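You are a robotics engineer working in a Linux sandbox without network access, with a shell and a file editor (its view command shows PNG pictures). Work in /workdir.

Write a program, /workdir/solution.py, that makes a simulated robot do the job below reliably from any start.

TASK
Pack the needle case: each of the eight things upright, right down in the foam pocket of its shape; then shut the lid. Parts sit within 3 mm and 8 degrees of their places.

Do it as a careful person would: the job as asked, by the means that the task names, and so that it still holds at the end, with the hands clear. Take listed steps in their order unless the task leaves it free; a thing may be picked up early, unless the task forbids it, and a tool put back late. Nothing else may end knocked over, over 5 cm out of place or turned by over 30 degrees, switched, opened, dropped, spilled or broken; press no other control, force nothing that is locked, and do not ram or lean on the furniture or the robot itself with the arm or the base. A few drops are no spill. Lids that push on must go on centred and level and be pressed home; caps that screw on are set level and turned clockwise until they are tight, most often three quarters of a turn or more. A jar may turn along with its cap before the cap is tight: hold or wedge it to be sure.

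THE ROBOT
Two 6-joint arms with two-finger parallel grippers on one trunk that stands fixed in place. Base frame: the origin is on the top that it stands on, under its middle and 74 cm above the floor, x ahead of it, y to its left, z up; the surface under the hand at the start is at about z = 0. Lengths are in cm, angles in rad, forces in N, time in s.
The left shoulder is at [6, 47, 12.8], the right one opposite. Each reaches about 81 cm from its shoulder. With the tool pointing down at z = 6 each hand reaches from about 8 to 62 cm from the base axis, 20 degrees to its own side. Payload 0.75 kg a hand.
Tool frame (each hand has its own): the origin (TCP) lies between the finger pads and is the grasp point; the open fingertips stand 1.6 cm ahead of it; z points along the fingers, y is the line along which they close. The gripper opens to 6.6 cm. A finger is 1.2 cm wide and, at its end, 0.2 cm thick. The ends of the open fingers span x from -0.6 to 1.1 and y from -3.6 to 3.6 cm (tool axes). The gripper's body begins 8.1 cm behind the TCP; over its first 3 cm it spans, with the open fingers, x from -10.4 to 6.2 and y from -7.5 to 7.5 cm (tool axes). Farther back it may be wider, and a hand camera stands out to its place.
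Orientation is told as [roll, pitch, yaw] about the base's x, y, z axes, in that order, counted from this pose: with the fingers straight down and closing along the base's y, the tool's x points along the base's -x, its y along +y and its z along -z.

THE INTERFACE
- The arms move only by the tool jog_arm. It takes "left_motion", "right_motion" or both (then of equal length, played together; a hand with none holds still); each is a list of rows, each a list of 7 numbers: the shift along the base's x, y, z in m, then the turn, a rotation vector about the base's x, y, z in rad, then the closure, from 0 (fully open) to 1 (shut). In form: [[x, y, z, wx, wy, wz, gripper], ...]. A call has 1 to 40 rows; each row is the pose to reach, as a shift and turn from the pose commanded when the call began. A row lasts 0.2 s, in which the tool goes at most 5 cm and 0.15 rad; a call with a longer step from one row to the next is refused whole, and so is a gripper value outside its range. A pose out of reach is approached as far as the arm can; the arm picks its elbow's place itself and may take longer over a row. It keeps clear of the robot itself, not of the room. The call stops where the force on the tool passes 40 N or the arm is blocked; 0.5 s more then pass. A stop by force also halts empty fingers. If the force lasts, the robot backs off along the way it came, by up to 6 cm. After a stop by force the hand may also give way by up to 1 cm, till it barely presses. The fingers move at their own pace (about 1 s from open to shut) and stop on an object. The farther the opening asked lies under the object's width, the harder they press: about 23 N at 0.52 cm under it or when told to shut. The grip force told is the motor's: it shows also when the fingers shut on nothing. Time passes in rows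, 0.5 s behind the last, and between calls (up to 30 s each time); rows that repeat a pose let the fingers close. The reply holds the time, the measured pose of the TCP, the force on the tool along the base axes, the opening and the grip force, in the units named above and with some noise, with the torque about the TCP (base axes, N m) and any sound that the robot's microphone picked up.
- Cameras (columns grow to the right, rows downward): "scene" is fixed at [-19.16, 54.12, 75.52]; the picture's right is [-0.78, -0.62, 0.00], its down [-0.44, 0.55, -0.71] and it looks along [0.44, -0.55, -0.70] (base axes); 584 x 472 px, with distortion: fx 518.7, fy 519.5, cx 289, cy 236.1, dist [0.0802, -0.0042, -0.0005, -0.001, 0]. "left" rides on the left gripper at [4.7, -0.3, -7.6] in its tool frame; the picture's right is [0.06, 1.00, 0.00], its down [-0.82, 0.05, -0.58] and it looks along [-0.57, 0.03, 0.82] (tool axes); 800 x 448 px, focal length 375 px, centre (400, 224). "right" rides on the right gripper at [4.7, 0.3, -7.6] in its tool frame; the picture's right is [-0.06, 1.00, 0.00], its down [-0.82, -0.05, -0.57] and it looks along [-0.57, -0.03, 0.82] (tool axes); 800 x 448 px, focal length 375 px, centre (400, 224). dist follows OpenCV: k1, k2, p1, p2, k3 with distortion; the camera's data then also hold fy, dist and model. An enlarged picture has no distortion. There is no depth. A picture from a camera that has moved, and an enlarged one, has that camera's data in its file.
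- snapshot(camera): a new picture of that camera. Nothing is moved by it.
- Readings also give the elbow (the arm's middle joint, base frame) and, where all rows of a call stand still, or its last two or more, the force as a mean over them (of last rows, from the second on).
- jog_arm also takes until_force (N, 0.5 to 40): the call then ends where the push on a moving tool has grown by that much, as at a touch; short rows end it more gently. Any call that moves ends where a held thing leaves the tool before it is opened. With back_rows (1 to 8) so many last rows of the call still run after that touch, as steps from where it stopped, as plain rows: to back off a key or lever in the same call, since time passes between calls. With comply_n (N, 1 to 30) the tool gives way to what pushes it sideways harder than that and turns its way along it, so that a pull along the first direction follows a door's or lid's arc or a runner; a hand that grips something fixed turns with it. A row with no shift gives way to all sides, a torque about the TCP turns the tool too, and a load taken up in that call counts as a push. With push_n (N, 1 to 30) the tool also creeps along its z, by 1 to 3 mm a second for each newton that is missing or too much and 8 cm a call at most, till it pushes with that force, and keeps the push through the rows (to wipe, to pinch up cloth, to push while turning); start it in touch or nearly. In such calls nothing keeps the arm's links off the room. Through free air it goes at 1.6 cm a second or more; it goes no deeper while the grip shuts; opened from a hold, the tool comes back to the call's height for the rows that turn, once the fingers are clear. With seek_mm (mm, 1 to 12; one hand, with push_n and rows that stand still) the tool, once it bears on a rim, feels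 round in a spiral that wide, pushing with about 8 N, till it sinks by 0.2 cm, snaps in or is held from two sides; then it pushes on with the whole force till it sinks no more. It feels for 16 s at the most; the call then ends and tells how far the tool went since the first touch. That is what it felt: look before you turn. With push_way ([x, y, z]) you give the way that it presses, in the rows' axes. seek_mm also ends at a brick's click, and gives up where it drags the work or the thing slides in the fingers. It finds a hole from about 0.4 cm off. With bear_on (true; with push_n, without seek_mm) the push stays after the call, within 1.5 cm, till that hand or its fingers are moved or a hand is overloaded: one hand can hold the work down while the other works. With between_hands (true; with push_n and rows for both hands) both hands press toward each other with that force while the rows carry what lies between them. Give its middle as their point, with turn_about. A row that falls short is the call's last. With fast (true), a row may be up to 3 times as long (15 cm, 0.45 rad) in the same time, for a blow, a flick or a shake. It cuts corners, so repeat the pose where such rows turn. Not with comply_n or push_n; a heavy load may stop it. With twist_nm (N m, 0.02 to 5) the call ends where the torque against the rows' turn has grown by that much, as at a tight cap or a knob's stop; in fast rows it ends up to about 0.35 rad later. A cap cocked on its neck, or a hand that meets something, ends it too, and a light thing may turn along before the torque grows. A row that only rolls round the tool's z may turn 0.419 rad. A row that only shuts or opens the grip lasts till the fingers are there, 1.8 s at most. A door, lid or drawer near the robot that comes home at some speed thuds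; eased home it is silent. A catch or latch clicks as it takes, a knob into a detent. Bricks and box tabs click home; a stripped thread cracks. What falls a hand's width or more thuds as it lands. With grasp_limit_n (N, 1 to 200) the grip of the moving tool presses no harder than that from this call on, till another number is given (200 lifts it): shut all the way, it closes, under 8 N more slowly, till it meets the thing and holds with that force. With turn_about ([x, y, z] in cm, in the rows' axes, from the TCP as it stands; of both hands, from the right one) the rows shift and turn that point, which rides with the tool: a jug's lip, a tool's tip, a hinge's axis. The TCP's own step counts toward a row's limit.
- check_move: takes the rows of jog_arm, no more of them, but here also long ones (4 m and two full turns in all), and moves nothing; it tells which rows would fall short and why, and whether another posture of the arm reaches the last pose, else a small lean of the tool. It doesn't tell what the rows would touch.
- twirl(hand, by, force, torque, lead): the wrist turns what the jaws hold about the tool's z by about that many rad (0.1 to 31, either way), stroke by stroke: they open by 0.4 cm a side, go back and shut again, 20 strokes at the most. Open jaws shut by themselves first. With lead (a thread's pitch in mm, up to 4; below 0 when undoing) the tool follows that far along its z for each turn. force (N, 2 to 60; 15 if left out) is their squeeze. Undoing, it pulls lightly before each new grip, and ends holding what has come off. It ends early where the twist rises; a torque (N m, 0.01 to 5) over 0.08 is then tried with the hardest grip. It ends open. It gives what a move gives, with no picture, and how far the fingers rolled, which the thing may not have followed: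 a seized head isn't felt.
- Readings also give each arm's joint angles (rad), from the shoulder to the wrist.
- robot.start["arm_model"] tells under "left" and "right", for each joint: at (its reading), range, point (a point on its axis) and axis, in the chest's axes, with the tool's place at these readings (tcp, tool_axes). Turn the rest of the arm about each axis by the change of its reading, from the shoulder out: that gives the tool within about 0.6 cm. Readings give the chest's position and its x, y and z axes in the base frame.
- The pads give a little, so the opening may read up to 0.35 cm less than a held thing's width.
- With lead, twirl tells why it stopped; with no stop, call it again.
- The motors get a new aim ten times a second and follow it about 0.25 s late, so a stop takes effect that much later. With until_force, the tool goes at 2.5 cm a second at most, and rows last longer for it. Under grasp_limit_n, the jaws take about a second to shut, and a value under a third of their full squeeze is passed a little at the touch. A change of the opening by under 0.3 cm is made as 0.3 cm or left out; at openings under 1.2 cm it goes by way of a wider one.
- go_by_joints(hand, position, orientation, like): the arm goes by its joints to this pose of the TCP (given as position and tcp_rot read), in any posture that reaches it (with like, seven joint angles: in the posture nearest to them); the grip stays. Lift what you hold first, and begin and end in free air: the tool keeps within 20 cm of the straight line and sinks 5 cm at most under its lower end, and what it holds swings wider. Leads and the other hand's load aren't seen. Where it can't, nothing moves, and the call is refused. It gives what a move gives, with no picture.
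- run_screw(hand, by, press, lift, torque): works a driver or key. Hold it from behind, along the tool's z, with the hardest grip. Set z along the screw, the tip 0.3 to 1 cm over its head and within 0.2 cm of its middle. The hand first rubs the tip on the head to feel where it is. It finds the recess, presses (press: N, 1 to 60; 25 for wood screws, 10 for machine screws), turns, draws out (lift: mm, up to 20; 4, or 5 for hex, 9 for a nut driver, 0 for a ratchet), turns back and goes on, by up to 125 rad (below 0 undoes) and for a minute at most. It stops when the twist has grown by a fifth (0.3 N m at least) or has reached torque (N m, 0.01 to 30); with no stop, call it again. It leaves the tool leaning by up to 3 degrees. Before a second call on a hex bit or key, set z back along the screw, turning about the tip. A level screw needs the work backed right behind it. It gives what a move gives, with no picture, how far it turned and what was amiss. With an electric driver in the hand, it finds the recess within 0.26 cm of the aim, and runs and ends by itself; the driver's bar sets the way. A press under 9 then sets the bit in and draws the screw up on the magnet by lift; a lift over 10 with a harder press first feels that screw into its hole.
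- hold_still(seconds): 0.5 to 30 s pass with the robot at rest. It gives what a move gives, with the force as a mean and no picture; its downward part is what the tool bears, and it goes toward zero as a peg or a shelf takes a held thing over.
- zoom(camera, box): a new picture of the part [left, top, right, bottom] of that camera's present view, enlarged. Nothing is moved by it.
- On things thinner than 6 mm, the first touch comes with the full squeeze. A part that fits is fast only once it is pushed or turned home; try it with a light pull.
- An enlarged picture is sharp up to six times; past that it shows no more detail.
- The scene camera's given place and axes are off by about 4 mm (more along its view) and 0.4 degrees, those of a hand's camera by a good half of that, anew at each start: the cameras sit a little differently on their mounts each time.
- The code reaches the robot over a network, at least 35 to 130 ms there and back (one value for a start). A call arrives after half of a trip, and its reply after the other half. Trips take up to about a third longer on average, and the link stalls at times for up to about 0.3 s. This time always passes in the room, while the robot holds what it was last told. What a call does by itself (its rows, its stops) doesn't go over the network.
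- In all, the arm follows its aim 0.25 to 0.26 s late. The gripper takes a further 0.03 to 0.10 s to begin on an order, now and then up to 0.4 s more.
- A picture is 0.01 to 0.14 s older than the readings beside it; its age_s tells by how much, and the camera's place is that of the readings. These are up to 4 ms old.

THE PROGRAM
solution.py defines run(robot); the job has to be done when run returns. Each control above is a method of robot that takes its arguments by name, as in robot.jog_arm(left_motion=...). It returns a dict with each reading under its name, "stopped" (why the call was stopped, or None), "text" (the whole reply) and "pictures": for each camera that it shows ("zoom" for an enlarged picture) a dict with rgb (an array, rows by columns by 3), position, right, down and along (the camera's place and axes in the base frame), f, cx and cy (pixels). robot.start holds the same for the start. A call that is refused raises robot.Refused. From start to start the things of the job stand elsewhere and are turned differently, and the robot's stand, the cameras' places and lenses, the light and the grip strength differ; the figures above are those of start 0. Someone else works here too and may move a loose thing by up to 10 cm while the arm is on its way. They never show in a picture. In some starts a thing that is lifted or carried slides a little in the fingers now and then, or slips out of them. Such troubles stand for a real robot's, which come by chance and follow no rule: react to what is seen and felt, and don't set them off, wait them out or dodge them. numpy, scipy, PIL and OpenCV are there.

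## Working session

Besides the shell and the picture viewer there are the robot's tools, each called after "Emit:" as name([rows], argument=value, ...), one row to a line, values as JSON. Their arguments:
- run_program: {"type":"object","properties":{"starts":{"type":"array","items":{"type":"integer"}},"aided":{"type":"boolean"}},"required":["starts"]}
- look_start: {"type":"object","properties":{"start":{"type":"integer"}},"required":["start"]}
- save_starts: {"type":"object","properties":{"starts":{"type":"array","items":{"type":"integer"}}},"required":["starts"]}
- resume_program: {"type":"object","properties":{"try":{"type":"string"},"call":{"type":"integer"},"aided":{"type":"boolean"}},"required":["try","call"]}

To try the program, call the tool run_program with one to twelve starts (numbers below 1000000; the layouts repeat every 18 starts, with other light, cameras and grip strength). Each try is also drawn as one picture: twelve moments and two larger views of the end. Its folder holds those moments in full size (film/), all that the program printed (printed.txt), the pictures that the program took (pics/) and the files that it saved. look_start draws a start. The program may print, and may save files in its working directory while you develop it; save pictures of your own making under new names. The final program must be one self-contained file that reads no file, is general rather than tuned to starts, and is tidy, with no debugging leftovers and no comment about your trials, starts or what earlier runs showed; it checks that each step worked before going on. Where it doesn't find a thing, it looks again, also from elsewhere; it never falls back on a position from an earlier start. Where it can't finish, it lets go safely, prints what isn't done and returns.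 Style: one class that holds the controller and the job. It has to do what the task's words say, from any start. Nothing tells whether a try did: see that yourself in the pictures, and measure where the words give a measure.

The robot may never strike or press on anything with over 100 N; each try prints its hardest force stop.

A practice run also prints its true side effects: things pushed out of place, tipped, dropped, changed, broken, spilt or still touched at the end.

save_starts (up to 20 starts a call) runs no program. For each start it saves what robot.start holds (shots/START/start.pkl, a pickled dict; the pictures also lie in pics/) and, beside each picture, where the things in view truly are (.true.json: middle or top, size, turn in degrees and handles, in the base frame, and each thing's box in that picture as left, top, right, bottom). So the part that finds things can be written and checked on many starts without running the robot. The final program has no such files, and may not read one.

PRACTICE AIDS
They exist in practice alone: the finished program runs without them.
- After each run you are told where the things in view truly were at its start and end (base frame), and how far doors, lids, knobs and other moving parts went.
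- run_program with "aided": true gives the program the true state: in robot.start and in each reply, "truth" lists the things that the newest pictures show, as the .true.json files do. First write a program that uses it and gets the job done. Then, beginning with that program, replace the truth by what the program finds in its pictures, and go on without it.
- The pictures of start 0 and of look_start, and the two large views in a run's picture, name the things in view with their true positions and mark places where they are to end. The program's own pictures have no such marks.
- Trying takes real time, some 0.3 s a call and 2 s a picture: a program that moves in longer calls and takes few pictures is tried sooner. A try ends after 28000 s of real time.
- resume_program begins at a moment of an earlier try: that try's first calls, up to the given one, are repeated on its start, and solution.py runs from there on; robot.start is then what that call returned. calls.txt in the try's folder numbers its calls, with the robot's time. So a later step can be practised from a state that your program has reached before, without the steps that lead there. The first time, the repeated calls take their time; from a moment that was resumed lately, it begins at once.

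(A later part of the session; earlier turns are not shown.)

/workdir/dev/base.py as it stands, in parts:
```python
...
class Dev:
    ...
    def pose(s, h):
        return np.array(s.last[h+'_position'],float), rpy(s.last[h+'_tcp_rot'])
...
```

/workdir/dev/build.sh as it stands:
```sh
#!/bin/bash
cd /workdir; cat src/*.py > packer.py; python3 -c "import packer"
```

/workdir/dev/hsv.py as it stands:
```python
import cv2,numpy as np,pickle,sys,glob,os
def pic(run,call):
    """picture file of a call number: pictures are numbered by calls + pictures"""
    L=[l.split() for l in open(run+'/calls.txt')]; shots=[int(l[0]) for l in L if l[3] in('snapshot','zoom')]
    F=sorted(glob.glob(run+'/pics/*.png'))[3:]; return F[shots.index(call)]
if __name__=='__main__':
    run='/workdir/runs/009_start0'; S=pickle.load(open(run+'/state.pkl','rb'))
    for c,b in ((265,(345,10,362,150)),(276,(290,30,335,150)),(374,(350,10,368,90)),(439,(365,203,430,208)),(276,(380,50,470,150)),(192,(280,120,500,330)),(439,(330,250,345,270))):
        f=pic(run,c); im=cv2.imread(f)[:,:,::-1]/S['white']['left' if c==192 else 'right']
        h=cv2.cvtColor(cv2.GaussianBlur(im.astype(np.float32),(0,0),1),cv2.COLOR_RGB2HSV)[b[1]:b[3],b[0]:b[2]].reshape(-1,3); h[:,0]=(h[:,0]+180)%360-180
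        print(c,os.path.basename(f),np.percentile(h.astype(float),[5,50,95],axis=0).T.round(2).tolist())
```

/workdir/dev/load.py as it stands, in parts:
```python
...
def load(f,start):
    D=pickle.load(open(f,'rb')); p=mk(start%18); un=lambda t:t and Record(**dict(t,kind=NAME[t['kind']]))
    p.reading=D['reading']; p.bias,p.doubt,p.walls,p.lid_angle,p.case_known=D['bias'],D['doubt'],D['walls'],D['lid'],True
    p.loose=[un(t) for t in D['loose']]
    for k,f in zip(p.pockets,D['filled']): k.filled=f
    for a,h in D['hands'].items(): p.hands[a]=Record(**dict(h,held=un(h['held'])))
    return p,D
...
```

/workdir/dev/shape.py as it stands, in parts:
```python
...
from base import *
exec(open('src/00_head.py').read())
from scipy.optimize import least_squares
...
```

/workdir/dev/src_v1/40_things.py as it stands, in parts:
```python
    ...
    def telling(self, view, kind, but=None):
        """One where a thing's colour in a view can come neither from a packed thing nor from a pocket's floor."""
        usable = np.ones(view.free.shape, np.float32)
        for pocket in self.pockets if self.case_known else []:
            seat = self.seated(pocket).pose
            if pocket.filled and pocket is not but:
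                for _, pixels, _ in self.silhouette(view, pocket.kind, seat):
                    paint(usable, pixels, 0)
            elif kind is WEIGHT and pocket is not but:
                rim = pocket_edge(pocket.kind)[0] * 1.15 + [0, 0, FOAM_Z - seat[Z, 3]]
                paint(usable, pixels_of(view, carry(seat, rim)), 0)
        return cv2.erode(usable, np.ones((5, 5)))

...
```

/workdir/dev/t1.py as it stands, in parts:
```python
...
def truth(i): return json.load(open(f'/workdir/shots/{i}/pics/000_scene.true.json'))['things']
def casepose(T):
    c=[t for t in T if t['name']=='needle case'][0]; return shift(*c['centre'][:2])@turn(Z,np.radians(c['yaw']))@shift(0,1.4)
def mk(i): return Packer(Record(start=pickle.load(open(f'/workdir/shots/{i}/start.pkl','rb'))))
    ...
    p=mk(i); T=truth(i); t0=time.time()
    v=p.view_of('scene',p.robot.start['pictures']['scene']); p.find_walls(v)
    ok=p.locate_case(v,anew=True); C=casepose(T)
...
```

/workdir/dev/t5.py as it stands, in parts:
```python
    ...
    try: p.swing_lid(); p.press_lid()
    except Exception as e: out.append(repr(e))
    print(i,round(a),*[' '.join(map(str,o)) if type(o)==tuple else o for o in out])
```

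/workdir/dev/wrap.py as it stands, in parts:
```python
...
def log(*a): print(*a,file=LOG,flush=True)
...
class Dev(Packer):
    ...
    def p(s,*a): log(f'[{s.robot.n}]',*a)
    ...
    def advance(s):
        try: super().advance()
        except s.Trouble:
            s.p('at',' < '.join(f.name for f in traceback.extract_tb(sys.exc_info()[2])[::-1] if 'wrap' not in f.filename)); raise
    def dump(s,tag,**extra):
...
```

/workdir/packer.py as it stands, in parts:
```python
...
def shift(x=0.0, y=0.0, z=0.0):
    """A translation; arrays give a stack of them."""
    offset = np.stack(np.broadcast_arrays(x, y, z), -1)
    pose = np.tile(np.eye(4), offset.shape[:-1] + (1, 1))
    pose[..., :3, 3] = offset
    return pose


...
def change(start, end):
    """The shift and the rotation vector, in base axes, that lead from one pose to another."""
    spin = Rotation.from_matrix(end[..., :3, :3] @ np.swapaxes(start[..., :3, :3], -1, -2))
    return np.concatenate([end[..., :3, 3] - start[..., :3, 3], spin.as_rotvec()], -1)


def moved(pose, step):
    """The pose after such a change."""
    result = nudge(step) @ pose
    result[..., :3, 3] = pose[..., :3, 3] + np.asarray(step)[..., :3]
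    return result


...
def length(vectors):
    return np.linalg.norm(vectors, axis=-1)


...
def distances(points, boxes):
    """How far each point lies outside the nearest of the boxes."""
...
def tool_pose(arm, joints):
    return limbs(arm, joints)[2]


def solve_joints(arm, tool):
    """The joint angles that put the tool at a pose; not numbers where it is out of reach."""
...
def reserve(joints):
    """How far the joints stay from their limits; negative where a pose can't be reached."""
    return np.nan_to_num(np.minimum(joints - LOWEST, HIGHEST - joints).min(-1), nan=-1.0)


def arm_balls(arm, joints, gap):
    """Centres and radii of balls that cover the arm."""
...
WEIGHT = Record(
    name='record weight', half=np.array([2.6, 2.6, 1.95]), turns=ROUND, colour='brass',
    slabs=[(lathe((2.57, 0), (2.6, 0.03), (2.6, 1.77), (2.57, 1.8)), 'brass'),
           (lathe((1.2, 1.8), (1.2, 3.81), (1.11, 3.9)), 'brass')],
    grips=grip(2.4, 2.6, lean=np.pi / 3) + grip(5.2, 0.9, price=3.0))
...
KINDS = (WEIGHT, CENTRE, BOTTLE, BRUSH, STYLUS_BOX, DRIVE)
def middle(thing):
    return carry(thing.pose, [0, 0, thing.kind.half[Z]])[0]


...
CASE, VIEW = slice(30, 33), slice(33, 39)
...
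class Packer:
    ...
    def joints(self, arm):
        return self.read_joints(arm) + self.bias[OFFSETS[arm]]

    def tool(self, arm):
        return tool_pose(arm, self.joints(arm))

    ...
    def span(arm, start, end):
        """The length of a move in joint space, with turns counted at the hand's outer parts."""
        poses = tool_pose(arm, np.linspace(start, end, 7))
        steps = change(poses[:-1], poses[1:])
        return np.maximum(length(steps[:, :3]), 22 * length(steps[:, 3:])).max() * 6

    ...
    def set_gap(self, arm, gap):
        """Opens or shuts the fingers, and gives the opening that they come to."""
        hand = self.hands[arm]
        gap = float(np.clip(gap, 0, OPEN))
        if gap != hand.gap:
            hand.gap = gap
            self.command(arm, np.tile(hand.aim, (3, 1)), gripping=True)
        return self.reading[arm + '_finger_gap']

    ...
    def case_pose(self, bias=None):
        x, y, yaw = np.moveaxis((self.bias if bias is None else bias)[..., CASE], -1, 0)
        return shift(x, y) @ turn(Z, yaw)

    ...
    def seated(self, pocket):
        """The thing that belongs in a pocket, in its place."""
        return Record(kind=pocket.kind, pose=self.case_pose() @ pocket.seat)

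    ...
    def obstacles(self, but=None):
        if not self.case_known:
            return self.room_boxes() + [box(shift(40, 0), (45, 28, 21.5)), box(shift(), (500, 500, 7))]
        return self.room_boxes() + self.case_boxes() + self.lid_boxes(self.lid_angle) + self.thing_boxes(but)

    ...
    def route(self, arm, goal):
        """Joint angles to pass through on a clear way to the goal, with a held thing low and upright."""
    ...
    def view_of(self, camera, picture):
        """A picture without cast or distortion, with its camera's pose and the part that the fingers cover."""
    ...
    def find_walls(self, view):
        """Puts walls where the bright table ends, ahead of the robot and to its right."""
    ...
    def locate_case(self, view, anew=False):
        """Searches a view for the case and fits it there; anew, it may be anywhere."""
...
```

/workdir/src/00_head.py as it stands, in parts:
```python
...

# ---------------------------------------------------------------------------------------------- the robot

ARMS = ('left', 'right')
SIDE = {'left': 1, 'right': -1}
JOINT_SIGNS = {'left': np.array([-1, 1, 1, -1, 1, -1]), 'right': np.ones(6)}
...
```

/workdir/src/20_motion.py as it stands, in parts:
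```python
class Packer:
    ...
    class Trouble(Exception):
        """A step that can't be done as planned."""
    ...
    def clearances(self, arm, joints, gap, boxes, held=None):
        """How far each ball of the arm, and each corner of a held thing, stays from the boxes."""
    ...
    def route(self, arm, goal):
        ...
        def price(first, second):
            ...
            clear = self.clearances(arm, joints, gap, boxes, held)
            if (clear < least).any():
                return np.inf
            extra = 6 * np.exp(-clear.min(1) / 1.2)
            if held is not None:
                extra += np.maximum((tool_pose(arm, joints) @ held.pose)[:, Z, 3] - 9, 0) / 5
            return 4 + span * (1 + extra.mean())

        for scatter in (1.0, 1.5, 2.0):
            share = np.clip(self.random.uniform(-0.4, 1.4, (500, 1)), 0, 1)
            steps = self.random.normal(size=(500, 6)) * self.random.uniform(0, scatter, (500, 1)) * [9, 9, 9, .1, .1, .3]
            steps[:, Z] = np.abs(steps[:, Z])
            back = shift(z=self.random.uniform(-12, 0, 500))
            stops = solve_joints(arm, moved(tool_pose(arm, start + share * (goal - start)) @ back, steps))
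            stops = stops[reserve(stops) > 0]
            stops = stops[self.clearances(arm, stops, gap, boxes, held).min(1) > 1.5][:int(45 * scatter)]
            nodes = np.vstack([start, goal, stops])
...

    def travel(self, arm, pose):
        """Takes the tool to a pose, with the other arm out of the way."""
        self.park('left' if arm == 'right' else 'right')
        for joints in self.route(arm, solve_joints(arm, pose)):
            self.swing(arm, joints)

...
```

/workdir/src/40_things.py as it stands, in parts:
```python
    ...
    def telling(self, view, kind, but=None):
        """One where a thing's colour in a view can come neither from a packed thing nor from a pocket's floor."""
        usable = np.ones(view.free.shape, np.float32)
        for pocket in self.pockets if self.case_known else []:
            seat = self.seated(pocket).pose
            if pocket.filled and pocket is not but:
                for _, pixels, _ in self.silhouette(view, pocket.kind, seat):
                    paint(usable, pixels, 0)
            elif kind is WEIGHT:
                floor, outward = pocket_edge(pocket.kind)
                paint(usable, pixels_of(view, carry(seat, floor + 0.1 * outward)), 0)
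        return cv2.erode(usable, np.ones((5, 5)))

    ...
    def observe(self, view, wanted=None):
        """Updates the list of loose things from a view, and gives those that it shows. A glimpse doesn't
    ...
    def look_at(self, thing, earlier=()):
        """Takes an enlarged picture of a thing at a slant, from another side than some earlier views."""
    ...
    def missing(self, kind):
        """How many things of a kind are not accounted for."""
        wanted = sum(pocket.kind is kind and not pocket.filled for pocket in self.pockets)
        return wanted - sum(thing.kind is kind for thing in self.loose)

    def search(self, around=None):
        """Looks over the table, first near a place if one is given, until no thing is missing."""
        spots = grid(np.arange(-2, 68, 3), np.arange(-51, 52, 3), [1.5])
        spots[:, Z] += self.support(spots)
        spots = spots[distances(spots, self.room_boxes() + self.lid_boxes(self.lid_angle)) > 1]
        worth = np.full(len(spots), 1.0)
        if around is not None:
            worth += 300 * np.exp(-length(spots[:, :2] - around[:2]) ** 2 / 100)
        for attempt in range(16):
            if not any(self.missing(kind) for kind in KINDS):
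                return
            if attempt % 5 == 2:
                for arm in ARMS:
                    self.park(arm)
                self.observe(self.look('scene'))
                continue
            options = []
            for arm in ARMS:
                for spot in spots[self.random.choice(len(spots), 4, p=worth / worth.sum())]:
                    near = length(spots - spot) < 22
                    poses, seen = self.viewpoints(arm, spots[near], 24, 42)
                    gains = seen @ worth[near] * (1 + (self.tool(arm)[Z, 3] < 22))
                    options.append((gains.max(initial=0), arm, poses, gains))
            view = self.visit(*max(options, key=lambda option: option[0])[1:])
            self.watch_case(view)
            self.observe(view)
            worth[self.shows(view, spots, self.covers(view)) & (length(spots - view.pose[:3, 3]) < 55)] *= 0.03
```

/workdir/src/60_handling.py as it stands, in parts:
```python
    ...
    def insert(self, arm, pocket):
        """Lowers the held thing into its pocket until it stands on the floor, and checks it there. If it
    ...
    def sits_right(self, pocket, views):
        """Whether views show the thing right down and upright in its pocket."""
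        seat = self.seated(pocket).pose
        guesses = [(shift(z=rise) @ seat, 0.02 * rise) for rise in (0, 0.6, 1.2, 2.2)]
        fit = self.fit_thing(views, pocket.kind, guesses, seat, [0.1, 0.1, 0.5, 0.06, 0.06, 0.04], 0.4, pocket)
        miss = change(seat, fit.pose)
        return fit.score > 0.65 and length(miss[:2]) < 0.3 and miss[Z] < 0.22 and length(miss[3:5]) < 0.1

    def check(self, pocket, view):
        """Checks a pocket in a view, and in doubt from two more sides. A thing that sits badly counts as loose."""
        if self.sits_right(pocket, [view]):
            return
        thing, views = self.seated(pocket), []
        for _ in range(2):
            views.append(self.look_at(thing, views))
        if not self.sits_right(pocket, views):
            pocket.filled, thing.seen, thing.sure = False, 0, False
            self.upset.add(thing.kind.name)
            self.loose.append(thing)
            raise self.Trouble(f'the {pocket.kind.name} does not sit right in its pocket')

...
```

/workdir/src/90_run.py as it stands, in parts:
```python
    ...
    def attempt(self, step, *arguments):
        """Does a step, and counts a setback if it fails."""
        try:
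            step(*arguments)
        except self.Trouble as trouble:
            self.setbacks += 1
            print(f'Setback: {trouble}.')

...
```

View /workdir/v/a.jpg

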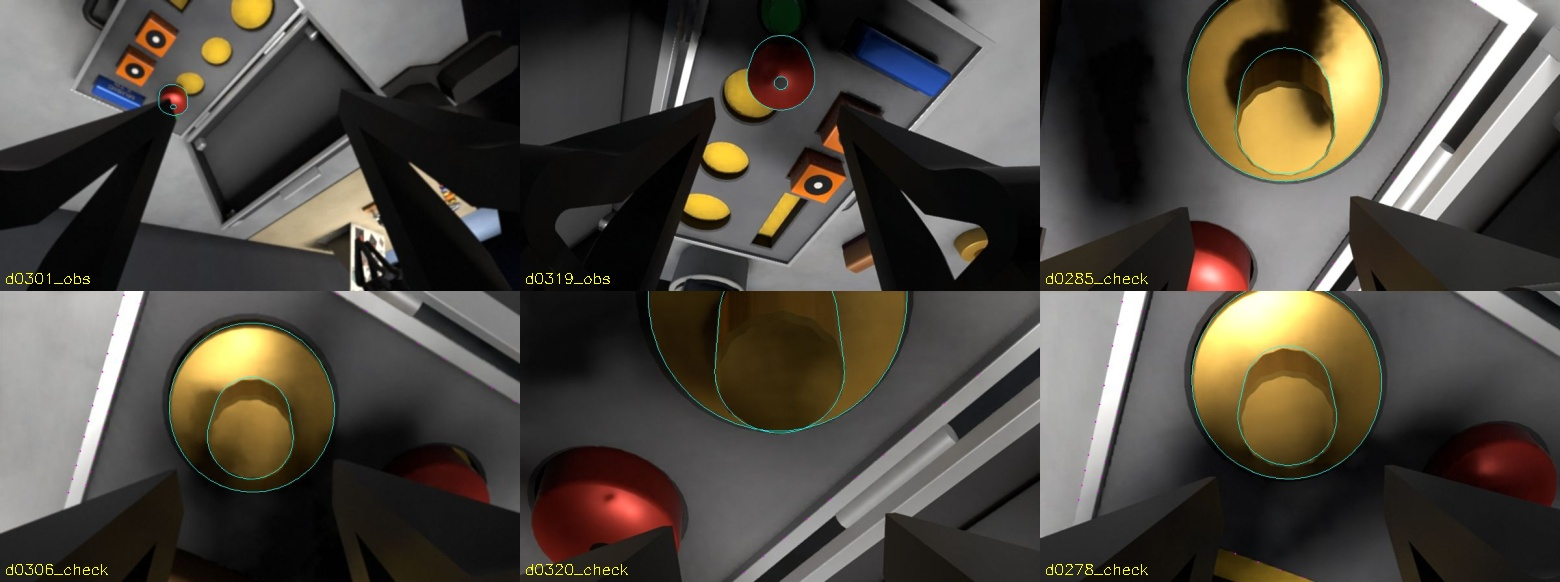

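```bash
cd /workdir && cat > /tmp/e.py <<'EOF'
import sys; sys.path.insert(0,'dev'); from ed import *
sub('40_things.py',"            elif kind is WEIGHT:\n","            elif kind is WEIGHT and pocket is not but:\n")
sub('40_things.py',"floor + 0.1 * outward","floor + 0.3 * outward")
sub('40_things.py',"""            if attempt % 5 == 2:
""","""            if attempt == 3:
                for pocket in self.pockets:
                    if not pocket.filled and self.missing(pocket.kind) and pocket.kind.name in self.upset:
                        pocket.filled = self.inspect(pocket)
                continue
            if attempt % 5 == 2:
""")
sub('40_things.py',"""until no thing is missing.\"\"\"""","""until no thing is missing.
        A thing that was dropped may also have fallen into its pocket.\"\"\"""")
sub('60_handling.py',"miss[Z] < 0.22 and","abs(miss[Z]) < 0.22 and")
cut('60_handling.py',"    def check(self, pocket, view):","            pocket.filled, thing.seen",'''    def inspect(self, pocket):
        """Whether the thing sits right in two new views from different sides."""
        views = []
        for _ in range(2):
            views.append(self.look_at(self.seated(pocket), views))
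        return self.sits_right(pocket, views)

    def check(self, pocket, view):
        """Checks a pocket in a view, and in doubt from two more sides. A thing that sits badly counts as loose."""
        if not self.sits_right(pocket, [view]) and not self.inspect(pocket):
            thing = self.seated(pocket)
''')
EOF
python3 /tmp/e.py; bash dev/build.sh; cat > /tmp/t.py <<'EOF'
import sys; sys.path.insert(0,'/workdir/dev')
from load import *
import glob
for f in sorted(glob.glob('/workdir/runs/01[5-8]_*/route*.pkl')):
    st=int(f.split('start')[1].split('/')[0]); p,D=load(f,st); r=[]
    for i in range(8):
        t=time.time()
        try: w=p.route(D['arm'],D['goal']); r.append('%d/%.1fs'%(len(w),time.time()-t))
        except p.Trouble: r.append('FAIL%.1f'%(time.time()-t))
    print(f[14:],D['arm'],p.tool(D['arm'])[:3,3],tool_pose(D['arm'],D['goal'])[:3,3],p.joints(D['arm']),D['goal'],r)
EOF
python3 /tmp/t.py
```

```text
018_start13/route118.pkl right [ 14.96 -23.64   8.04] [35.35 -5.67 10.94] [ 1.67 -0.28  2.53 -0.76  0.96 -1.23] [ 1.18  0.5   1.38 -0.64  1.26 -1.48] ['FAIL0.6', 'FAIL0.7', 'FAIL0.6', 'FAIL0.6', 'FAIL0.6', '3/1.8s', '3/0.8s', '3/1.1s']
```

```bash
cd /workdir && cat > /tmp/e.py <<'EOF'
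import sys; sys.path.insert(0,'dev'); from ed import *
cut('20_motion.py',"        for scatter in (1.0, 1.5, 2.0):","    def travel(self",'''        nodes, priced = np.array([start, goal]), {}
        for scatter in np.linspace(1.0, 2.5, 10):
            stops = self.scattered(arm, start, goal, scatter)
            nodes = np.vstack([nodes, stops[self.clearances(arm, stops, gap, boxes, held).min(1) > 1.5][:45]])
            places = tool_pose(arm, nodes)[:, :3, 3]
            prices = 4 + np.maximum(length(places[:, None] - places), 18 * np.abs(nodes[:, None] - nodes).max(-1))
            for leg, known in priced.items():
                prices[leg] = known
            while len(priced) < 1500 * scatter:
                totals, previous = dijkstra(prices, indices=1, return_predecessors=True)
                if np.isinf(totals[0]):
                    break
                way = [0]
                while way[-1] != 1:
                    way.append(previous[way[-1]])
                legs = [leg for leg in zip(way, way[1:]) if leg not in priced]
                if not legs:
                    return nodes[way[1:]]
                for i, j in legs:
                    prices[i, j] = prices[j, i] = priced[i, j] = priced[j, i] = price(nodes[i], nodes[j])
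        raise self.Trouble(f'the {arm} arm finds no clear way')

    def scattered(self, arm, start, goal, scatter):
        """Postures at random above and around the straight way between two others."""
        count = 500
        share = np.clip(self.random.uniform(-0.4, 1.4, (count, 1)), 0, 1)
        steps = self.random.normal(size=(count, 6)) * self.random.uniform(0, scatter, (count, 1))
        steps[:, Z] = np.abs(steps[:, Z])
        poses = tool_pose(arm, start + share * (goal - start)) @ shift(z=self.random.uniform(-12, 0, count))
        joints = solve_joints(arm, moved(poses, steps * [9, 9, 9, 0.1, 0.1, 0.3]))
        return joints[reserve(joints) > 0]

''')
EOF
python3 /tmp/e.py; bash dev/build.sh; python3 /tmp/t.py; cat > /tmp/t2.py <<'EOF'
import sys; sys.path.insert(0,'/workdir/dev')
from load import *
import glob
F=sorted(glob.glob('/workdir/runs/01[78]_*/way*.pkl')); rng=np.random.default_rng(0); T=[]; fails=0
for f in rng.choice(F,250,replace=False):
    st=int(f.split('start')[1].split('/')[0]); p,D=load(f,st); t=time.time()
    try: w=p.route(D['arm'],D['way'][-1])
    except p.Trouble: fails+=1; print('fail',f)
    T.append(time.time()-t)
print(len(F),fails,np.percentile(T,[50,90,99,100]))
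EOF
python3 /tmp/t2.py
```

```text
018_start13/route118.pkl right [ 14.96 -23.64   8.04] [35.35 -5.67 10.94] [ 1.67 -0.28  2.53 -0.76  0.96 -1.23] [ 1.18  0.5   1.38 -0.64  1.26 -1.48] ['FAIL2.0', 'FAIL4.7', '3/1.3s', 'FAIL4.2', 'FAIL4.7', 'FAIL1.8', 'FAIL4.2', 'FAIL1.8']
fail /workdir/runs/018_start12/way600.pkl
fail /workdir/runs/017_start16/way139.pkl
fail /workdir/runs/017_start14/way359.pkl
fail /workdir/runs/018_start12/way511.pkl
fail /workdir/runs/018_start3/way361.pkl
fail /workdir/runs/018_start12/way153.pkl
fail /workdir/runs/018_start6/way336.pkl
fail /workdir/runs/018_start3/way309.pkl
fail /workdir/runs/017_start12/way55.pkl
fail /workdir/runs/018_start13/way158.pkl
fail /workdir/runs/017_start13/way109.pkl
fail /workdir/runs/018_start6/way19.pkl
937 12 [0.2  0.97 6.83 8.22]
```

```bash
cd /workdir && cat > /tmp/t3.py <<'EOF'
import sys; sys.path.insert(0,'/workdir/dev')
from load import *
for f in ['018_start13/route118','018_start12/way600','017_start16/way139','017_start14/way359','018_start3/way361','018_start6/way19','017_start12/way55','017_start13/way109']:
    st=int(f.split('start')[1].split('/')[0]); p,D=load('/workdir/runs/'+f+'.pkl',st); arm=D['arm']; goal=D.get('goal',None); goal=D['way'][-1] if goal is None else goal
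    held,start,boxes=p.hands[arm].held,p.joints(arm),p.obstacles(); gap=p.reading[arm+'_finger_gap']
    c=p.clearances(arm,np.array([start,goal]),gap,boxes,held); least=np.minimum(1.2,c.min(0)-.25)
    def ok(a,b):
        J=np.linspace(a,b,4+int(p.span(arm,a,b)/1.2)); return not (p.clearances(arm,J,gap,boxes,held)<least).any()
    s=''
    for sc in (1,2):
        S=p.scattered(arm,start,goal,sc); n=len(S); S=S[p.clearances(arm,S,gap,boxes,held).min(1)>1.5]; m=len(S); S=S[:60]
        a=np.array([ok(start,x) for x in S]); b=np.array([ok(goal,x) for x in S]); s+=f' | {n} {m} start {a.sum()} goal {b.sum()} both {(a&b).sum()}'
    print(f,arm,held and held.kind.name,p.tool(arm)[:3,3],tool_pose(arm,goal)[:3,3],c.min(1),len(D.get('way',[])),s)
EOF
python3 /tmp/t3.py
```

```text
018_start13/route118 right record weight [ 14.96 -23.64   8.04] [35.35 -5.67 10.94] [-0.2  2.1] 0  | 481 271 start 0 goal 58 both 0 | 399 219 start 0 goal 55 both 0
018_start12/way600 right None [ 21.94 -15.03  24.87] [ 31.8  -36.06  26.62] [5.1 2.6] 2  | 404 322 start 58 goal 60 both 58 | 281 218 start 59 goal 59 both 58
017_start16/way139 right None [ 23.49 -22.99  12.53] [  6.95 -20.97   9.13] [2.54 3.17] 1  | 456 309 start 29 goal 44 both 13 | 330 196 start 28 goal 42 both 10
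017_start14/way359 left stylus box [46.65 17.12  3.95] [ 18.7  -11.15   5.43] [0.2 2. ] 4  | 429 228 start 9 goal 45 both 0 | 350 218 start 20 goal 30 both 0
018_start3/way361 right record centre [ 17.63 -17.9    7.51] [30.21  4.63 10.3 ] [3.2  2.74] 4  | 439 250 start 19 goal 42 both 2 | 367 199 start 24 goal 30 both 2
018_start6/way19 left None [34.95  5.87 25.81] [16.63  2.39 28.32] [5.06 5.09] 1  | 389 386 start 60 goal 60 both 60 | 295 286 start 60 goal 60 both 60
017_start12/way55 left music drive [27.64 27.41  8.82] [34.52 -1.4  10.85] [1.21 2.1 ] 4  | 376 241 start 4 goal 40 both 0 | 324 239 start 11 goal 33 both 1
017_start13/way109 right record weight [ 15.38 -23.45   8.23] [35.69 -5.94 11.11] [-0.07  2.44] 3  | 490 286 start 0 goal 56 both 0 | 426 222 start 0 goal 53 both 0
```

```bash
cd /workdir && cat > /tmp/t3.py <<'EOF'
import sys; sys.path.insert(0,'/workdir/dev')
from load import *
for f in ['018_start13/route118','017_start13/way109','017_start12/way55']:
    st=int(f.split('start')[1].split('/')[0]); p,D=load('/workdir/runs/'+f+'.pkl',st); arm=D['arm']; goal=D.get('goal',None); goal=D['way'][-1] if goal is None else goal
    held,start,boxes=p.hands[arm].held,p.joints(arm),p.obstacles(); gap=p.reading[arm+'_finger_gap']
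    c=p.clearances(arm,np.array([start,goal]),gap,boxes,held); least=np.minimum(1.2,c.min(0)-.25)
    C,R=arm_balls(arm,start,gap); print(f,len(C),p.case_pose()[:2,3],np.degrees(p.bias[32]))
    for i in np.flatnonzero(c[0]<1.5):
        if i<len(C): print('  ball',i,C[i],R[i],c[0,i],'nearest box',np.argmin([distances(C[i:i+1],[b])[0] for b in boxes]))
    def ok(a,b):
        J=np.linspace(a,b,4+int(p.span(arm,a,b)/1.2)); return not (p.clearances(arm,J,gap,boxes,held)<least).any()
    if 'way' in D: print([tool_pose(arm,j)[:3,3] for j in D['way']],D['way'])
    for sc in (.2,.5,1,2):
        S=p.scattered(arm,start,start,sc); S=S[(p.clearances(arm,S,gap,boxes,held)>least).all(1)][:200]; a=np.array([ok(start,x) for x in S]); m=p.clearances(arm,S,gap,boxes,held).min(1)>1.5
        print(sc,len(S),a.sum(),(a&m).sum(),(tool_pose(arm,S[a&m])[:5,:3,3]-p.tool(arm)[:3,3]).round().tolist())
EOF
python3 /tmp/t3.py
```

```text
018_start13/route118 53 [26.8  -4.61] -166.57866733087423
  ball 16 [ 15.57 -21.94   7.86] 0.5 1.2215955257415771 nearest box 9
  ball 18 [ 14.83 -21.8    8.85] 0.85 1.2781354427337646 nearest box 9
  ball 36 [ 14.12 -23.8   17.54] 2.2 1.0569532394409178 nearest box 9
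  ball 52 [  6.8  -54.86  40.7 ] 5.0 1.14263916015625 nearest box 2
0.2 4 0 0 []
0.5 31 2 1 [[-5.0, -2.0, 1.0]]
1 77 2 0 []
2 106 3 3 [[-13.0, -4.0, 14.0], [-12.0, -2.0, 2.0], [-13.0, -3.0, 4.0]]
017_start13/way109 53 [26.84 -4.58] -166.6659243747685
  ball 2 [ 15.69 -21.84   7.79] 0.5 1.1236404180526733 nearest box 9
  ball 4 [ 14.99 -21.65   8.83] 0.85 1.1074134349822997 nearest box 9
  ball 37 [ 14.81 -24.61  21.32] 2.4 1.195688819885254 nearest box 9
  ball 38 [ 14.45 -22.44  21.32] 2.4 0.6378522872924806 nearest box 9
[array([  6.61, -24.4 ,  15.03]), array([22.61, -3.63, 18.  ]), array([35.69, -5.94, 11.11])] [[ 1.86  0.05  1.99 -0.37  1.83  2.82]
 [ 1.52  0.37  1.43 -0.8   1.49  1.73]
 [ 1.21  0.4   1.61 -0.89  1.04  1.69]]
0.2 165 24 1 [[-3.0, -2.0, 1.0]]
0.5 150 14 5 [[-9.0, -5.0, 6.0], [-3.0, -1.0, 3.0], [-3.0, -3.0, 1.0], [-5.0, -2.0, 1.0], [-3.0, -3.0, 2.0]]
1 173 6 2 [[-4.0, -2.0, 3.0], [-1.0, -4.0, 2.0]]
2 155 4 1 [[-9.0, -7.0, 8.0]]
017_start12/way55 53 [24.08  1.9 ] 1.4064454211695434
  ball 36 [26.95 22.02 16.66] 2.2 1.210128593444824 nearest box 9
[array([32.7 , 41.88, 16.4 ]), array([43.08, 11.56, 23.91]), array([34.93,  8.97, 15.29]), array([34.52, -1.4 , 10.85])] [[-0.3  -0.23  2.05  0.16  1.38 -1.72]
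 [-0.81  0.45  0.91  0.13  1.61 -1.02]
 [-0.93  0.43  1.22  0.03  1.49 -0.65]
 [-1.02  0.74  0.85 -0.04  1.48  0.53]]
0.2 200 23 15 [[-2.0, 0.0, 3.0], [1.0, 2.0, 5.0], [3.0, 2.0, 4.0], [1.0, 1.0, 4.0], [-2.0, 1.0, 1.0]]
0.5 200 47 46 [[-3.0, 1.0, 3.0], [-6.0, 3.0, 5.0], [-2.0, 1.0, 2.0], [0.0, 3.0, 3.0], [3.0, 3.0, 5.0]]
1 200 56 55 [[-11.0, 14.0, 17.0], [-6.0, 5.0, 8.0], [5.0, 5.0, 6.0], [3.0, 4.0, 9.0], [1.0, 1.0, 2.0]]
2 200 64 63 [[7.0, 4.0, 10.0], [6.0, 14.0, 6.0], [18.0, 27.0, 9.0], [-22.0, 37.0, 23.0], [8.0, 14.0, 13.0]]
```

```bash
cd /workdir && cat > /tmp/e.py <<'EOF'
import sys; sys.path.insert(0,'dev'); from ed import *
cut('20_motion.py',"        nodes, priced = np.array([start, goal]), {}","    def scattered(self",'''        for scatter in (1.0, 1.5, 2.0, 0.6) * 10:
            stops = self.scattered(arm, start, goal, scatter)
            stops = stops[self.clearances(arm, stops, gap, boxes, held).min(1) > 1.5][:int(30 + 20 * scatter)]
            nodes = np.vstack([start, goal, stops])
            places = tool_pose(arm, nodes)[:, :3, 3]
            guesses = 4 + np.maximum(length(places[:, None] - places), 18 * np.abs(nodes[:, None] - nodes).max(-1))
            way = cheapest_way(guesses, lambda i, j: price(nodes[i], nodes[j]))
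            if way:
                return nodes[way[1:]]
        raise self.Trouble(f'the {arm} arm finds no clear way')

''')
sub('00_head.py','''

# ---------------------------------------------------------------------------------------------- the robot
''','''

def cheapest_way(prices, price_of):
    """The cheapest way from node 0 to node 1, or None. The prices of the legs are low guesses, and a
    function gives the true price of those that are worth it."""
    known = np.zeros(prices.shape, bool)
    while True:
        totals, onward = dijkstra(prices, indices=1, return_predecessors=True)
        if np.isinf(totals[0]):
            return None
        way = [0]
        while way[-1] != 1:
            way.append(onward[way[-1]])
        if known[way[:-1], way[1:]].all():
            return way
        for i, j in zip(way, way[1:]):
            if not known[i, j]:
                prices[i, j] = prices[j, i] = price_of(i, j)
                known[i, j] = known[j, i] = True
            if np.isinf(prices[i, j]):
                break


# ---------------------------------------------------------------------------------------------- the robot
''')
EOF
python3 /tmp/e.py; bash dev/build.sh; python3 /tmp/t.py; python3 /tmp/t2.py
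```

```text
018_start13/route118.pkl right [ 14.96 -23.64   8.04] [35.35 -5.67 10.94] [ 1.67 -0.28  2.53 -0.76  0.96 -1.23] [ 1.18  0.5   1.38 -0.64  1.26 -1.48] ['3/3.0s', '3/0.8s', '3/1.1s', '4/1.5s', '4/3.9s', '4/0.9s', '2/4.5s', '3/2.3s']
937 0 [0.25 1.17 2.52 4.56]
```

```bash
cd /workdir && ls shots | tr '\n' ' '; df -h . | tail -1; du -sh runs shots; cat > /tmp/e.py <<'EOF'
import sys; sys.path.insert(0,'dev'); from ed import *
sub('90_run.py',"        except self.Trouble as trouble:","        except (self.Trouble, self.robot.Refused, ValueError, IndexError) as trouble:")
EOF
python3 /tmp/e.py; bash dev/build.sh; python3 - <<'EOF'
s=open('/workdir/dev/wrap.py').read()
s=s.replace("""        except s.Trouble:
            s.p('at',""","""        except Exception as e:
            if not isinstance(e,s.Trouble): log('CRASH',traceback.format_exc()); builtins.print('CRASH',repr(e))
            s.p('at',""")
open('/workdir/dev/wrap.py','w').write(s)
EOF
```

```text
0 1 10 11 12 13 14 15 16 17 2 3 4 5 6 7 8 9 /dev/vda        252G  3.7G   78G   5% /
2.3G	runs
73M	shots
```

Emit:
save_starts(starts=[1000,1001,1002,1003,1004,1005,1006,1007,1008,1009,1010,1011,1012,1013,1014,1015,1016,1017,1018,1019])

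```text
shots/1000: start.pkl, pics/000_scene.true.json, pics/000_right.true.json, pics/000_left.true.json
shots/1001: start.pkl, pics/000_scene.true.json, pics/000_right.true.json, pics/000_left.true.json
shots/1002: start.pkl, pics/000_scene.true.json, pics/000_right.true.json, pics/000_left.true.json
shots/1003: start.pkl, pics/000_scene.true.json, pics/000_right.true.json, pics/000_left.true.json
shots/1004: start.pkl, pics/000_scene.true.json, pics/000_right.true.json, pics/000_left.true.json
shots/1005: start.pkl, pics/000_scene.true.json, pics/000_right.true.json, pics/000_left.true.json
shots/1006: start.pkl, pics/000_scene.true.json, pics/000_right.true.json, pics/000_left.true.json
shots/1007: start.pkl, pics/000_scene.true.json, pics/000_right.true.json, pics/000_left.true.json
shots/1008: start.pkl, pics/000_scene.true.json, pics/000_right.true.json, pics/000_left.true.json
shots/1009: start.pkl, pics/000_scene.true.json, pics/000_right.true.json, pics/000_left.true.json
shots/1010: start.pkl, pics/000_scene.true.json, pics/000_right.true.json, pics/000_left.true.json
shots/1011: start.pkl, pics/000_scene.true.json, pics/000_right.true.json, pics/000_left.true.json
shots/1012: start.pkl, pics/000_scene.true.json, pics/000_right.true.json, pics/000_left.true.json
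shots/1013: start.pkl, pics/000_scene.true.json, pics/000_right.true.json, pics/000_left.true.json
shots/1014: start.pkl, pics/000_scene.true.json, pics/000_right.true.json, pics/000_left.true.json
shots/1015: start.pkl, pics/000_scene.true.json, pics/000_right.true.json, pics/000_left.true.json
shots/1016: start.pkl, pics/000_scene.true.json, pics/000_right.true.json, pics/000_left.true.json
shots/1017: start.pkl, pics/000_scene.true.json, pics/000_right.true.json, pics/000_left.true.json
shots/1018: start.pkl, pics/000_scene.true.json, pics/000_right.true.json, pics/000_left.true.json
shots/1019: start.pkl, pics/000_scene.true.json, pics/000_right.true.json, pics/000_left.true.json
```

Emit:
save_starts(starts=[1020,1021,1022,1023,1024,1025,1026,1027,1028,1029,1030,1031,1032,1033,1034,1035,1036,1037,1038,1039])

```text
shots/1020: start.pkl, pics/000_scene.true.json, pics/000_right.true.json, pics/000_left.true.json
shots/1021: start.pkl, pics/000_scene.true.json, pics/000_right.true.json, pics/000_left.true.json
shots/1022: start.pkl, pics/000_scene.true.json, pics/000_right.true.json, pics/000_left.true.json
shots/1023: start.pkl, pics/000_scene.true.json, pics/000_right.true.json, pics/000_left.true.json
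shots/1024: start.pkl, pics/000_scene.true.json, pics/000_right.true.json, pics/000_left.true.json
shots/1025: start.pkl, pics/000_scene.true.json, pics/000_right.true.json, pics/000_left.true.json
shots/1026: start.pkl, pics/000_scene.true.json, pics/000_right.true.json, pics/000_left.true.json
shots/1027: start.pkl, pics/000_scene.true.json, pics/000_right.true.json, pics/000_left.true.json
shots/1028: start.pkl, pics/000_scene.true.json, pics/000_right.true.json, pics/000_left.true.json
shots/1029: start.pkl, pics/000_scene.true.json, pics/000_right.true.json, pics/000_left.true.json
shots/1030: start.pkl, pics/000_scene.true.json, pics/000_right.true.json, pics/000_left.true.json
shots/1031: start.pkl, pics/000_scene.true.json, pics/000_right.true.json, pics/000_left.true.json
shots/1032: start.pkl, pics/000_scene.true.json, pics/000_right.true.json, pics/000_left.true.json
shots/1033: start.pkl, pics/000_scene.true.json, pics/000_right.true.json, pics/000_left.true.json
shots/1034: start.pkl, pics/000_scene.true.json, pics/000_right.true.json, pics/000_left.true.json
shots/1035: start.pkl, pics/000_scene.true.json, pics/000_right.true.json, pics/000_left.true.json
shots/1036: start.pkl, pics/000_scene.true.json, pics/000_right.true.json, pics/000_left.true.json
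shots/1037: start.pkl, pics/000_scene.true.json, pics/000_right.true.json, pics/000_left.true.json
shots/1038: start.pkl, pics/000_scene.true.json, pics/000_right.true.json, pics/000_left.true.json
shots/1039: start.pkl, pics/000_scene.true.json, pics/000_right.true.json, pics/000_left.true.json
```

Emit:
save_starts(starts=[1040,1041,1042,1043,1044,1045,1046,1047,1048,1049,1050,1051,1052,1053,1054,1055,1056,1057,1058,1059])

```text
shots/1040: start.pkl, pics/000_scene.true.json, pics/000_right.true.json, pics/000_left.true.json
shots/1041: start.pkl, pics/000_scene.true.json, pics/000_right.true.json, pics/000_left.true.json
shots/1042: start.pkl, pics/000_scene.true.json, pics/000_right.true.json, pics/000_left.true.json
shots/1043: start.pkl, pics/000_scene.true.json, pics/000_right.true.json, pics/000_left.true.json
shots/1044: start.pkl, pics/000_scene.true.json, pics/000_right.true.json, pics/000_left.true.json
shots/1045: start.pkl, pics/000_scene.true.json, pics/000_right.true.json, pics/000_left.true.json
shots/1046: start.pkl, pics/000_scene.true.json, pics/000_right.true.json, pics/000_left.true.json
shots/1047: start.pkl, pics/000_scene.true.json, pics/000_right.true.json, pics/000_left.true.json
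shots/1048: start.pkl, pics/000_scene.true.json, pics/000_right.true.json, pics/000_left.true.json
shots/1049: start.pkl, pics/000_scene.true.json, pics/000_right.true.json, pics/000_left.true.json
shots/1050: start.pkl, pics/000_scene.true.json, pics/000_right.true.json, pics/000_left.true.json
shots/1051: start.pkl, pics/000_scene.true.json, pics/000_right.true.json, pics/000_left.true.json
shots/1052: start.pkl, pics/000_scene.true.json, pics/000_right.true.json, pics/000_left.true.json
shots/1053: start.pkl, pics/000_scene.true.json, pics/000_right.true.json, pics/000_left.true.json
shots/1054: start.pkl, pics/000_scene.true.json, pics/000_right.true.json, pics/000_left.true.json
shots/1055: start.pkl, pics/000_scene.true.json, pics/000_right.true.json, pics/000_left.true.json
shots/1056: start.pkl, pics/000_scene.true.json, pics/000_right.true.json, pics/000_left.true.json
shots/1057: start.pkl, pics/000_scene.true.json, pics/000_right.true.json, pics/000_left.true.json
shots/1058: start.pkl, pics/000_scene.true.json, pics/000_right.true.json, pics/000_left.true.json
shots/1059: start.pkl, pics/000_scene.true.json, pics/000_right.true.json, pics/000_left.true.json
```

```bash
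cd /workdir && cat > dev/t5.py <<'EOF'
import sys; sys.path.insert(0,'/workdir/dev')
from t1 import *
for i in map(int,sys.argv[1:]):
    p=mk(i); T=truth(i); pic=p.robot.start['pictures']
    v=p.view_of('scene',pic['scene']); p.find_walls(v)
    ok=p.locate_case(v,anew=True)
    try: C=casepose(T)
    except IndexError: print(i,'no case in truth'); continue
    s='%d/%d w %.0f %.0f case %d %s'%(i,i%18,-p.walls[0].into[0,3]-500,-p.walls[1].into[1,3]+500,ok,'%.1f'%length(change(C,p.case_pose())[:2]) if ok else '')
    if not ok: p.case_known=True; p.bias[CASE]=C[0,3],C[1,3],np.arctan2(C[1,0],C[0,0])
    p.observe(v); bad=''; sc=[]
    for th in p.loose:
        m=middle(th); c=[t for t in T if t['name']==th.kind.name]; e=min([length(m[:2]-t['centre'][:2]) for t in c]+[99]); sc.append(th.score)
        if e>1.5 or th.pose[2,2]<.9 or th.score<.75: bad+=' %s:%.1f/%.2f/%.1f%s'%(th.kind.name.split()[-1][:3],e,th.score,th.seen,'' if th.pose[2,2]>.9 else '!LYING')
    n=sum(t['name'] in [k.name for k in KINDS] for t in T)
    print(s,'found %d/%d'%(len(sc),n),bad,'| white',*[ '%.2f,%.2f'%(p.white[c][0],p.white[c][2]) for c in ('scene','left','right')],'br',*['%d'%pic[c]['rgb'].mean() for c in ('scene','left','right')])
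EOF
python3 dev/t5.py $(seq 1000 1059) 2>&1 | sort -t/ -k2 -n
```

```text
1008/0 w 61 -66 case 1 0.5 found 8/8  | white 0.97,1.02 1.10,0.87 1.00,1.00 br 75 64 68
1026/0 w 60 -66 case 1 0.5 found 8/8  | white 1.01,0.98 1.04,0.95 1.04,0.96 br 100 89 57
1044/0 w 62 -68 case 0  found 8/8  | white 0.99,1.02 1.08,0.89 1.00,1.02 br 75 61 67
1009/1 w 72 -58 case 1 2.6 found 4/8  dri:2.7/0.77/1.0 cen:2.0/0.77/1.0 box:2.3/0.77/1.0 box:1.2/0.73/0.6 | white 0.87,1.13 0.99,1.02 0.97,1.04 br 68 72 27
1027/1 w 71 -60 case 1 0.8 found 6/8  | white 1.04,0.96 1.03,0.96 1.04,0.96 br 66 83 56
1045/1 w 61 -61 case 1 1.0 found 7/8  | white 1.06,0.95 1.06,0.95 1.04,0.97 br 83 72 78
1010/2 w 61 -66 case 1 0.1 found 7/7  box:2.1/0.80/0.8 bot:0.1/0.72/0.6 bru:0.6/0.73/1.0 | white 0.96,1.03 1.03,0.98 0.96,1.03 br 56 74 72
1028/2 w 63 -62 case 1 0.7 found 7/8  | white 1.06,0.94 0.95,1.03 1.05,0.95 br 83 64 61
1046/2 w 61 -60 case 1 1.1 found 7/7  bru:1.6/0.82/1.0 cen:1.5/0.81/1.0 | white 1.02,0.99 1.02,0.98 1.04,0.97 br 65 65 69
1011/3 w 66 -56 case 1 0.4 found 8/8  | white 1.05,0.96 1.03,0.97 1.06,0.95 br 77 62 66
1029/3 w 66 -54 case 1 0.8 found 8/8  wei:0.9/0.72/0.3 | white 1.02,0.99 1.00,1.00 1.01,1.00 br 90 61 63
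1047/3 w 67 -56 case 1 0.8 found 8/8  | white 1.02,0.99 1.02,0.98 1.01,1.00 br 67 97 73
1012/4 w 72 -60 case 1 1.1 found 8/8  | white 1.00,1.00 1.04,0.96 1.01,0.99 br 71 70 68
1030/4 w 72 -62 case 1 0.4 found 8/8  | white 1.01,0.99 1.00,0.99 1.05,0.96 br 75 71 56
1048/4 w 70 -62 case 1 0.5 found 7/8  | white 1.01,0.99 1.01,0.99 1.00,1.00 br 63 82 144
1013/5 w 83 -62 case 1 0.3 found 7/8  | white 1.04,0.97 1.03,0.98 1.04,0.98 br 82 76 53
1031/5 w 72 -62 case 0  found 8/8  | white 1.05,0.96 0.93,1.05 1.05,0.95 br 76 77 54
1049/5 w 72 -52 case 1 0.8 found 8/8  | white 1.04,0.97 1.00,1.00 1.03,0.98 br 76 68 62
1014/6 w 69 -61 case 1 0.9 found 6/8  | white 1.06,0.95 1.01,0.98 1.02,0.97 br 85 77 66
1032/6 w 67 -61 case 1 0.2 found 6/8  bru:11.7/0.75/0.3 | white 0.99,1.00 1.02,0.98 1.01,0.99 br 83 89 66
1050/6 w 66 -59 case 1 1.0 found 6/8  | white 1.06,0.93 1.08,0.92 1.06,0.92 br 86 87 62
1015/7 w 64 -58 case 1 0.5 found 7/8  | white 1.02,0.97 1.09,0.91 1.03,0.96 br 86 82 67
1033/7 w 61 -52 case 1 1.0 found 7/8  box:1.0/0.85/0.5!LYING | white 1.04,0.96 1.07,0.93 1.06,0.94 br 69 59 50
1051/7 w 60 -54 case 1 0.6 found 8/8  bot:0.6/0.75/1.0 box:0.6/0.72/1.0 | white 0.96,1.03 0.90,1.08 0.99,1.01 br 110 92 63
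1016/8 w 72 -62 case 1 0.4 found 7/8  | white 1.05,0.96 0.99,1.01 1.04,0.96 br 78 70 66
1034/8 w 70 -60 case 1 1.1 found 6/7  | white 0.98,1.01 0.97,1.02 0.96,1.04 br 57 67 72
1052/8 w 74 -60 case 1 0.9 found 7/8  | white 1.03,0.97 0.97,1.03 1.04,0.96 br 75 72 61
1017/9 w 74 -54 case 1 0.9 found 8/8  box:0.9/0.70/0.3 | white 1.02,0.99 1.06,0.95 1.01,0.98 br 98 98 76
1035/9 w 70 -64 case 1 0.5 found 8/8  | white 1.00,1.01 0.99,1.02 1.00,1.01 br 75 78 68
1053/9 w 72 -54 case 1 0.2 found 8/8  | white 1.05,0.96 1.02,0.98 1.08,0.92 br 71 67 56
1000/10 w 72 -54 case 1 0.5 found 5/7  bru:0.7/0.70/0.3 | white 1.02,0.99 1.00,1.01 0.98,1.02 br 74 63 65
1018/10 w 74 -62 case 1 0.6 found 6/7  | white 1.04,0.96 1.03,0.98 1.04,0.98 br 60 77 84
1036/10 w 74 -62 case 1 0.7 found 8/8  | white 0.99,0.99 1.04,0.95 1.01,0.97 br 89 83 65
1054/10 w 72 -60 case 1 0.5 found 7/8  | white 1.08,0.92 1.04,0.96 1.07,0.93 br 81 105 73
1001/11 w 69 -70 case 1 0.3 found 7/8  bot:0.2/0.73/1.0 | white 1.04,0.96 1.00,1.00 0.97,1.02 br 62 72 61
1019/11 w 67 -54 case 1 0.1 found 7/8  | white 1.03,0.95 1.02,0.97 1.11,0.91 br 66 72 59
1037/11 w 68 -67 case 1 0.4 found 8/8  | white 1.03,0.98 1.04,0.97 1.02,0.99 br 78 80 61
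1055/11 w 67 -54 case 1 0.2 found 8/8  | white 0.96,1.04 1.01,1.00 1.01,1.00 br 59 71 67
1002/12 w 61 -62 case 1 0.6 found 8/8  | white 1.01,0.98 0.91,1.07 0.99,1.00 br 81 67 67
1020/12 w 72 -64 case 1 1.1 found 6/8  | white 1.03,0.98 1.05,0.96 1.03,0.98 br 62 66 67
1038/12 w 72 -54 case 1 0.1 found 8/8  | white 0.94,1.05 0.98,1.02 0.99,1.01 br 68 68 72
1056/12 w 70 -60 case 1 0.5 found 7/8  | white 1.02,0.98 1.01,0.98 1.01,0.99 br 76 71 58
1003/13 w 60 -60 case 1 0.3 found 7/7  | white 1.01,0.99 1.02,0.98 0.99,1.00 br 91 96 64
1021/13 w 63 -61 case 1 0.6 found 7/7  | white 1.02,0.99 1.02,1.00 1.00,1.01 br 80 81 59
1039/13 w 62 -60 case 1 0.5 found 7/7  | white 1.05,0.94 1.03,0.95 1.05,0.94 br 77 61 58
1057/13 w 62 -61 case 1 0.4 found 7/7  bot:0.5/0.69/0.3 | white 1.03,0.96 1.05,0.94 1.03,0.97 br 78 60 63
1004/14 w 70 -58 case 1 0.4 found 7/8  | white 1.05,0.94 1.08,0.93 1.04,0.96 br 76 84 64
1022/14 w 71 -60 case 1 0.2 found 8/8  box:0.2/0.74/0.2 | white 1.02,0.98 1.01,0.99 1.02,0.98 br 76 79 88
1040/14 w 71 -61 case 1 0.8 found 6/8  | white 1.02,0.98 1.00,1.01 1.03,0.97 br 74 67 67
1058/14 w 72 -54 case 0  found 6/8  | white 1.02,0.97 1.03,0.97 1.12,0.90 br 73 70 63
1005/15 w 67 -64 case 1 0.6 found 8/8  | white 1.02,0.96 0.97,1.00 1.01,0.98 br 96 85 60
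1023/15 w 61 -68 case 1 0.2 found 6/8  cen:0.1/0.69/0.2 | white 1.00,0.99 1.02,0.98 1.00,0.99 br 72 56 56
1041/15 w 76 -70 case 0  found 6/7  | white 1.06,0.94 1.07,0.92 1.04,0.95 br 81 59 66
1059/15 w 67 -64 case 1 1.9 found 7/8  dri:2.0/0.90/1.0 wei:2.4/0.90/0.9 bru:2.4/0.82/1.0 box:2.3/0.82/0.5 bot:1.7/0.79/1.0 cen:1.8/0.81/1.0 cen:2.6/0.77/1.0 | white 1.07,0.93 1.08,0.92 1.05,0.95 br 65 66 61
1006/16 w 68 -60 case 1 1.5 found 6/8  bru:1.6/0.84/1.0 cen:1.6/0.82/1.0 | white 1.00,1.01 1.01,1.00 0.99,1.00 br 61 73 68
1024/16 w 67 -60 case 1 0.2 found 6/8  | white 0.98,1.02 0.96,1.05 0.96,1.05 br 80 73 62
1042/16 w 68 -62 case 1 0.4 found 7/8  | white 1.04,0.95 1.08,0.90 1.06,0.93 br 75 69 59
1007/17 w 65 -64 case 0  found 7/8  bru:1.8/0.83/1.0 bot:0.5/0.73/1.0 | white 0.99,1.01 1.06,0.94 1.04,0.97 br 68 74 76
1025/17 w 68 -66 case 1 0.5 found 8/8  wei:0.3/0.75/0.7 | white 1.02,0.98 1.05,0.96 1.01,0.98 br 82 87 73
1043/17 w 65 -64 case 1 1.9 found 7/8  dri:1.7/0.90/1.0 wei:1.7/0.86/1.0 cen:1.7/0.81/1.0 cen:1.8/0.76/1.0 box:1.6/0.74/1.0 box:1.5/0.80/1.0 bru:2.6/0.73/0.6 | white 1.06,0.96 1.01,0.98 1.03,0.97 br 57 74 69
```

```bash
cd /workdir && python3 - <<'EOF'
import cv2,numpy as np
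rows=[]
for i in (1009,1048,1013,1032):
    rows.append(np.hstack([cv2.resize(cv2.imread(f'shots/{i}/pics/000_{c}.png'),(w,280)) for c,w in (('scene',346),('left',500),('right',500))]))
cv2.imwrite('v/a.jpg',np.vstack(rows))
EOF
```

```text
(no output)
```

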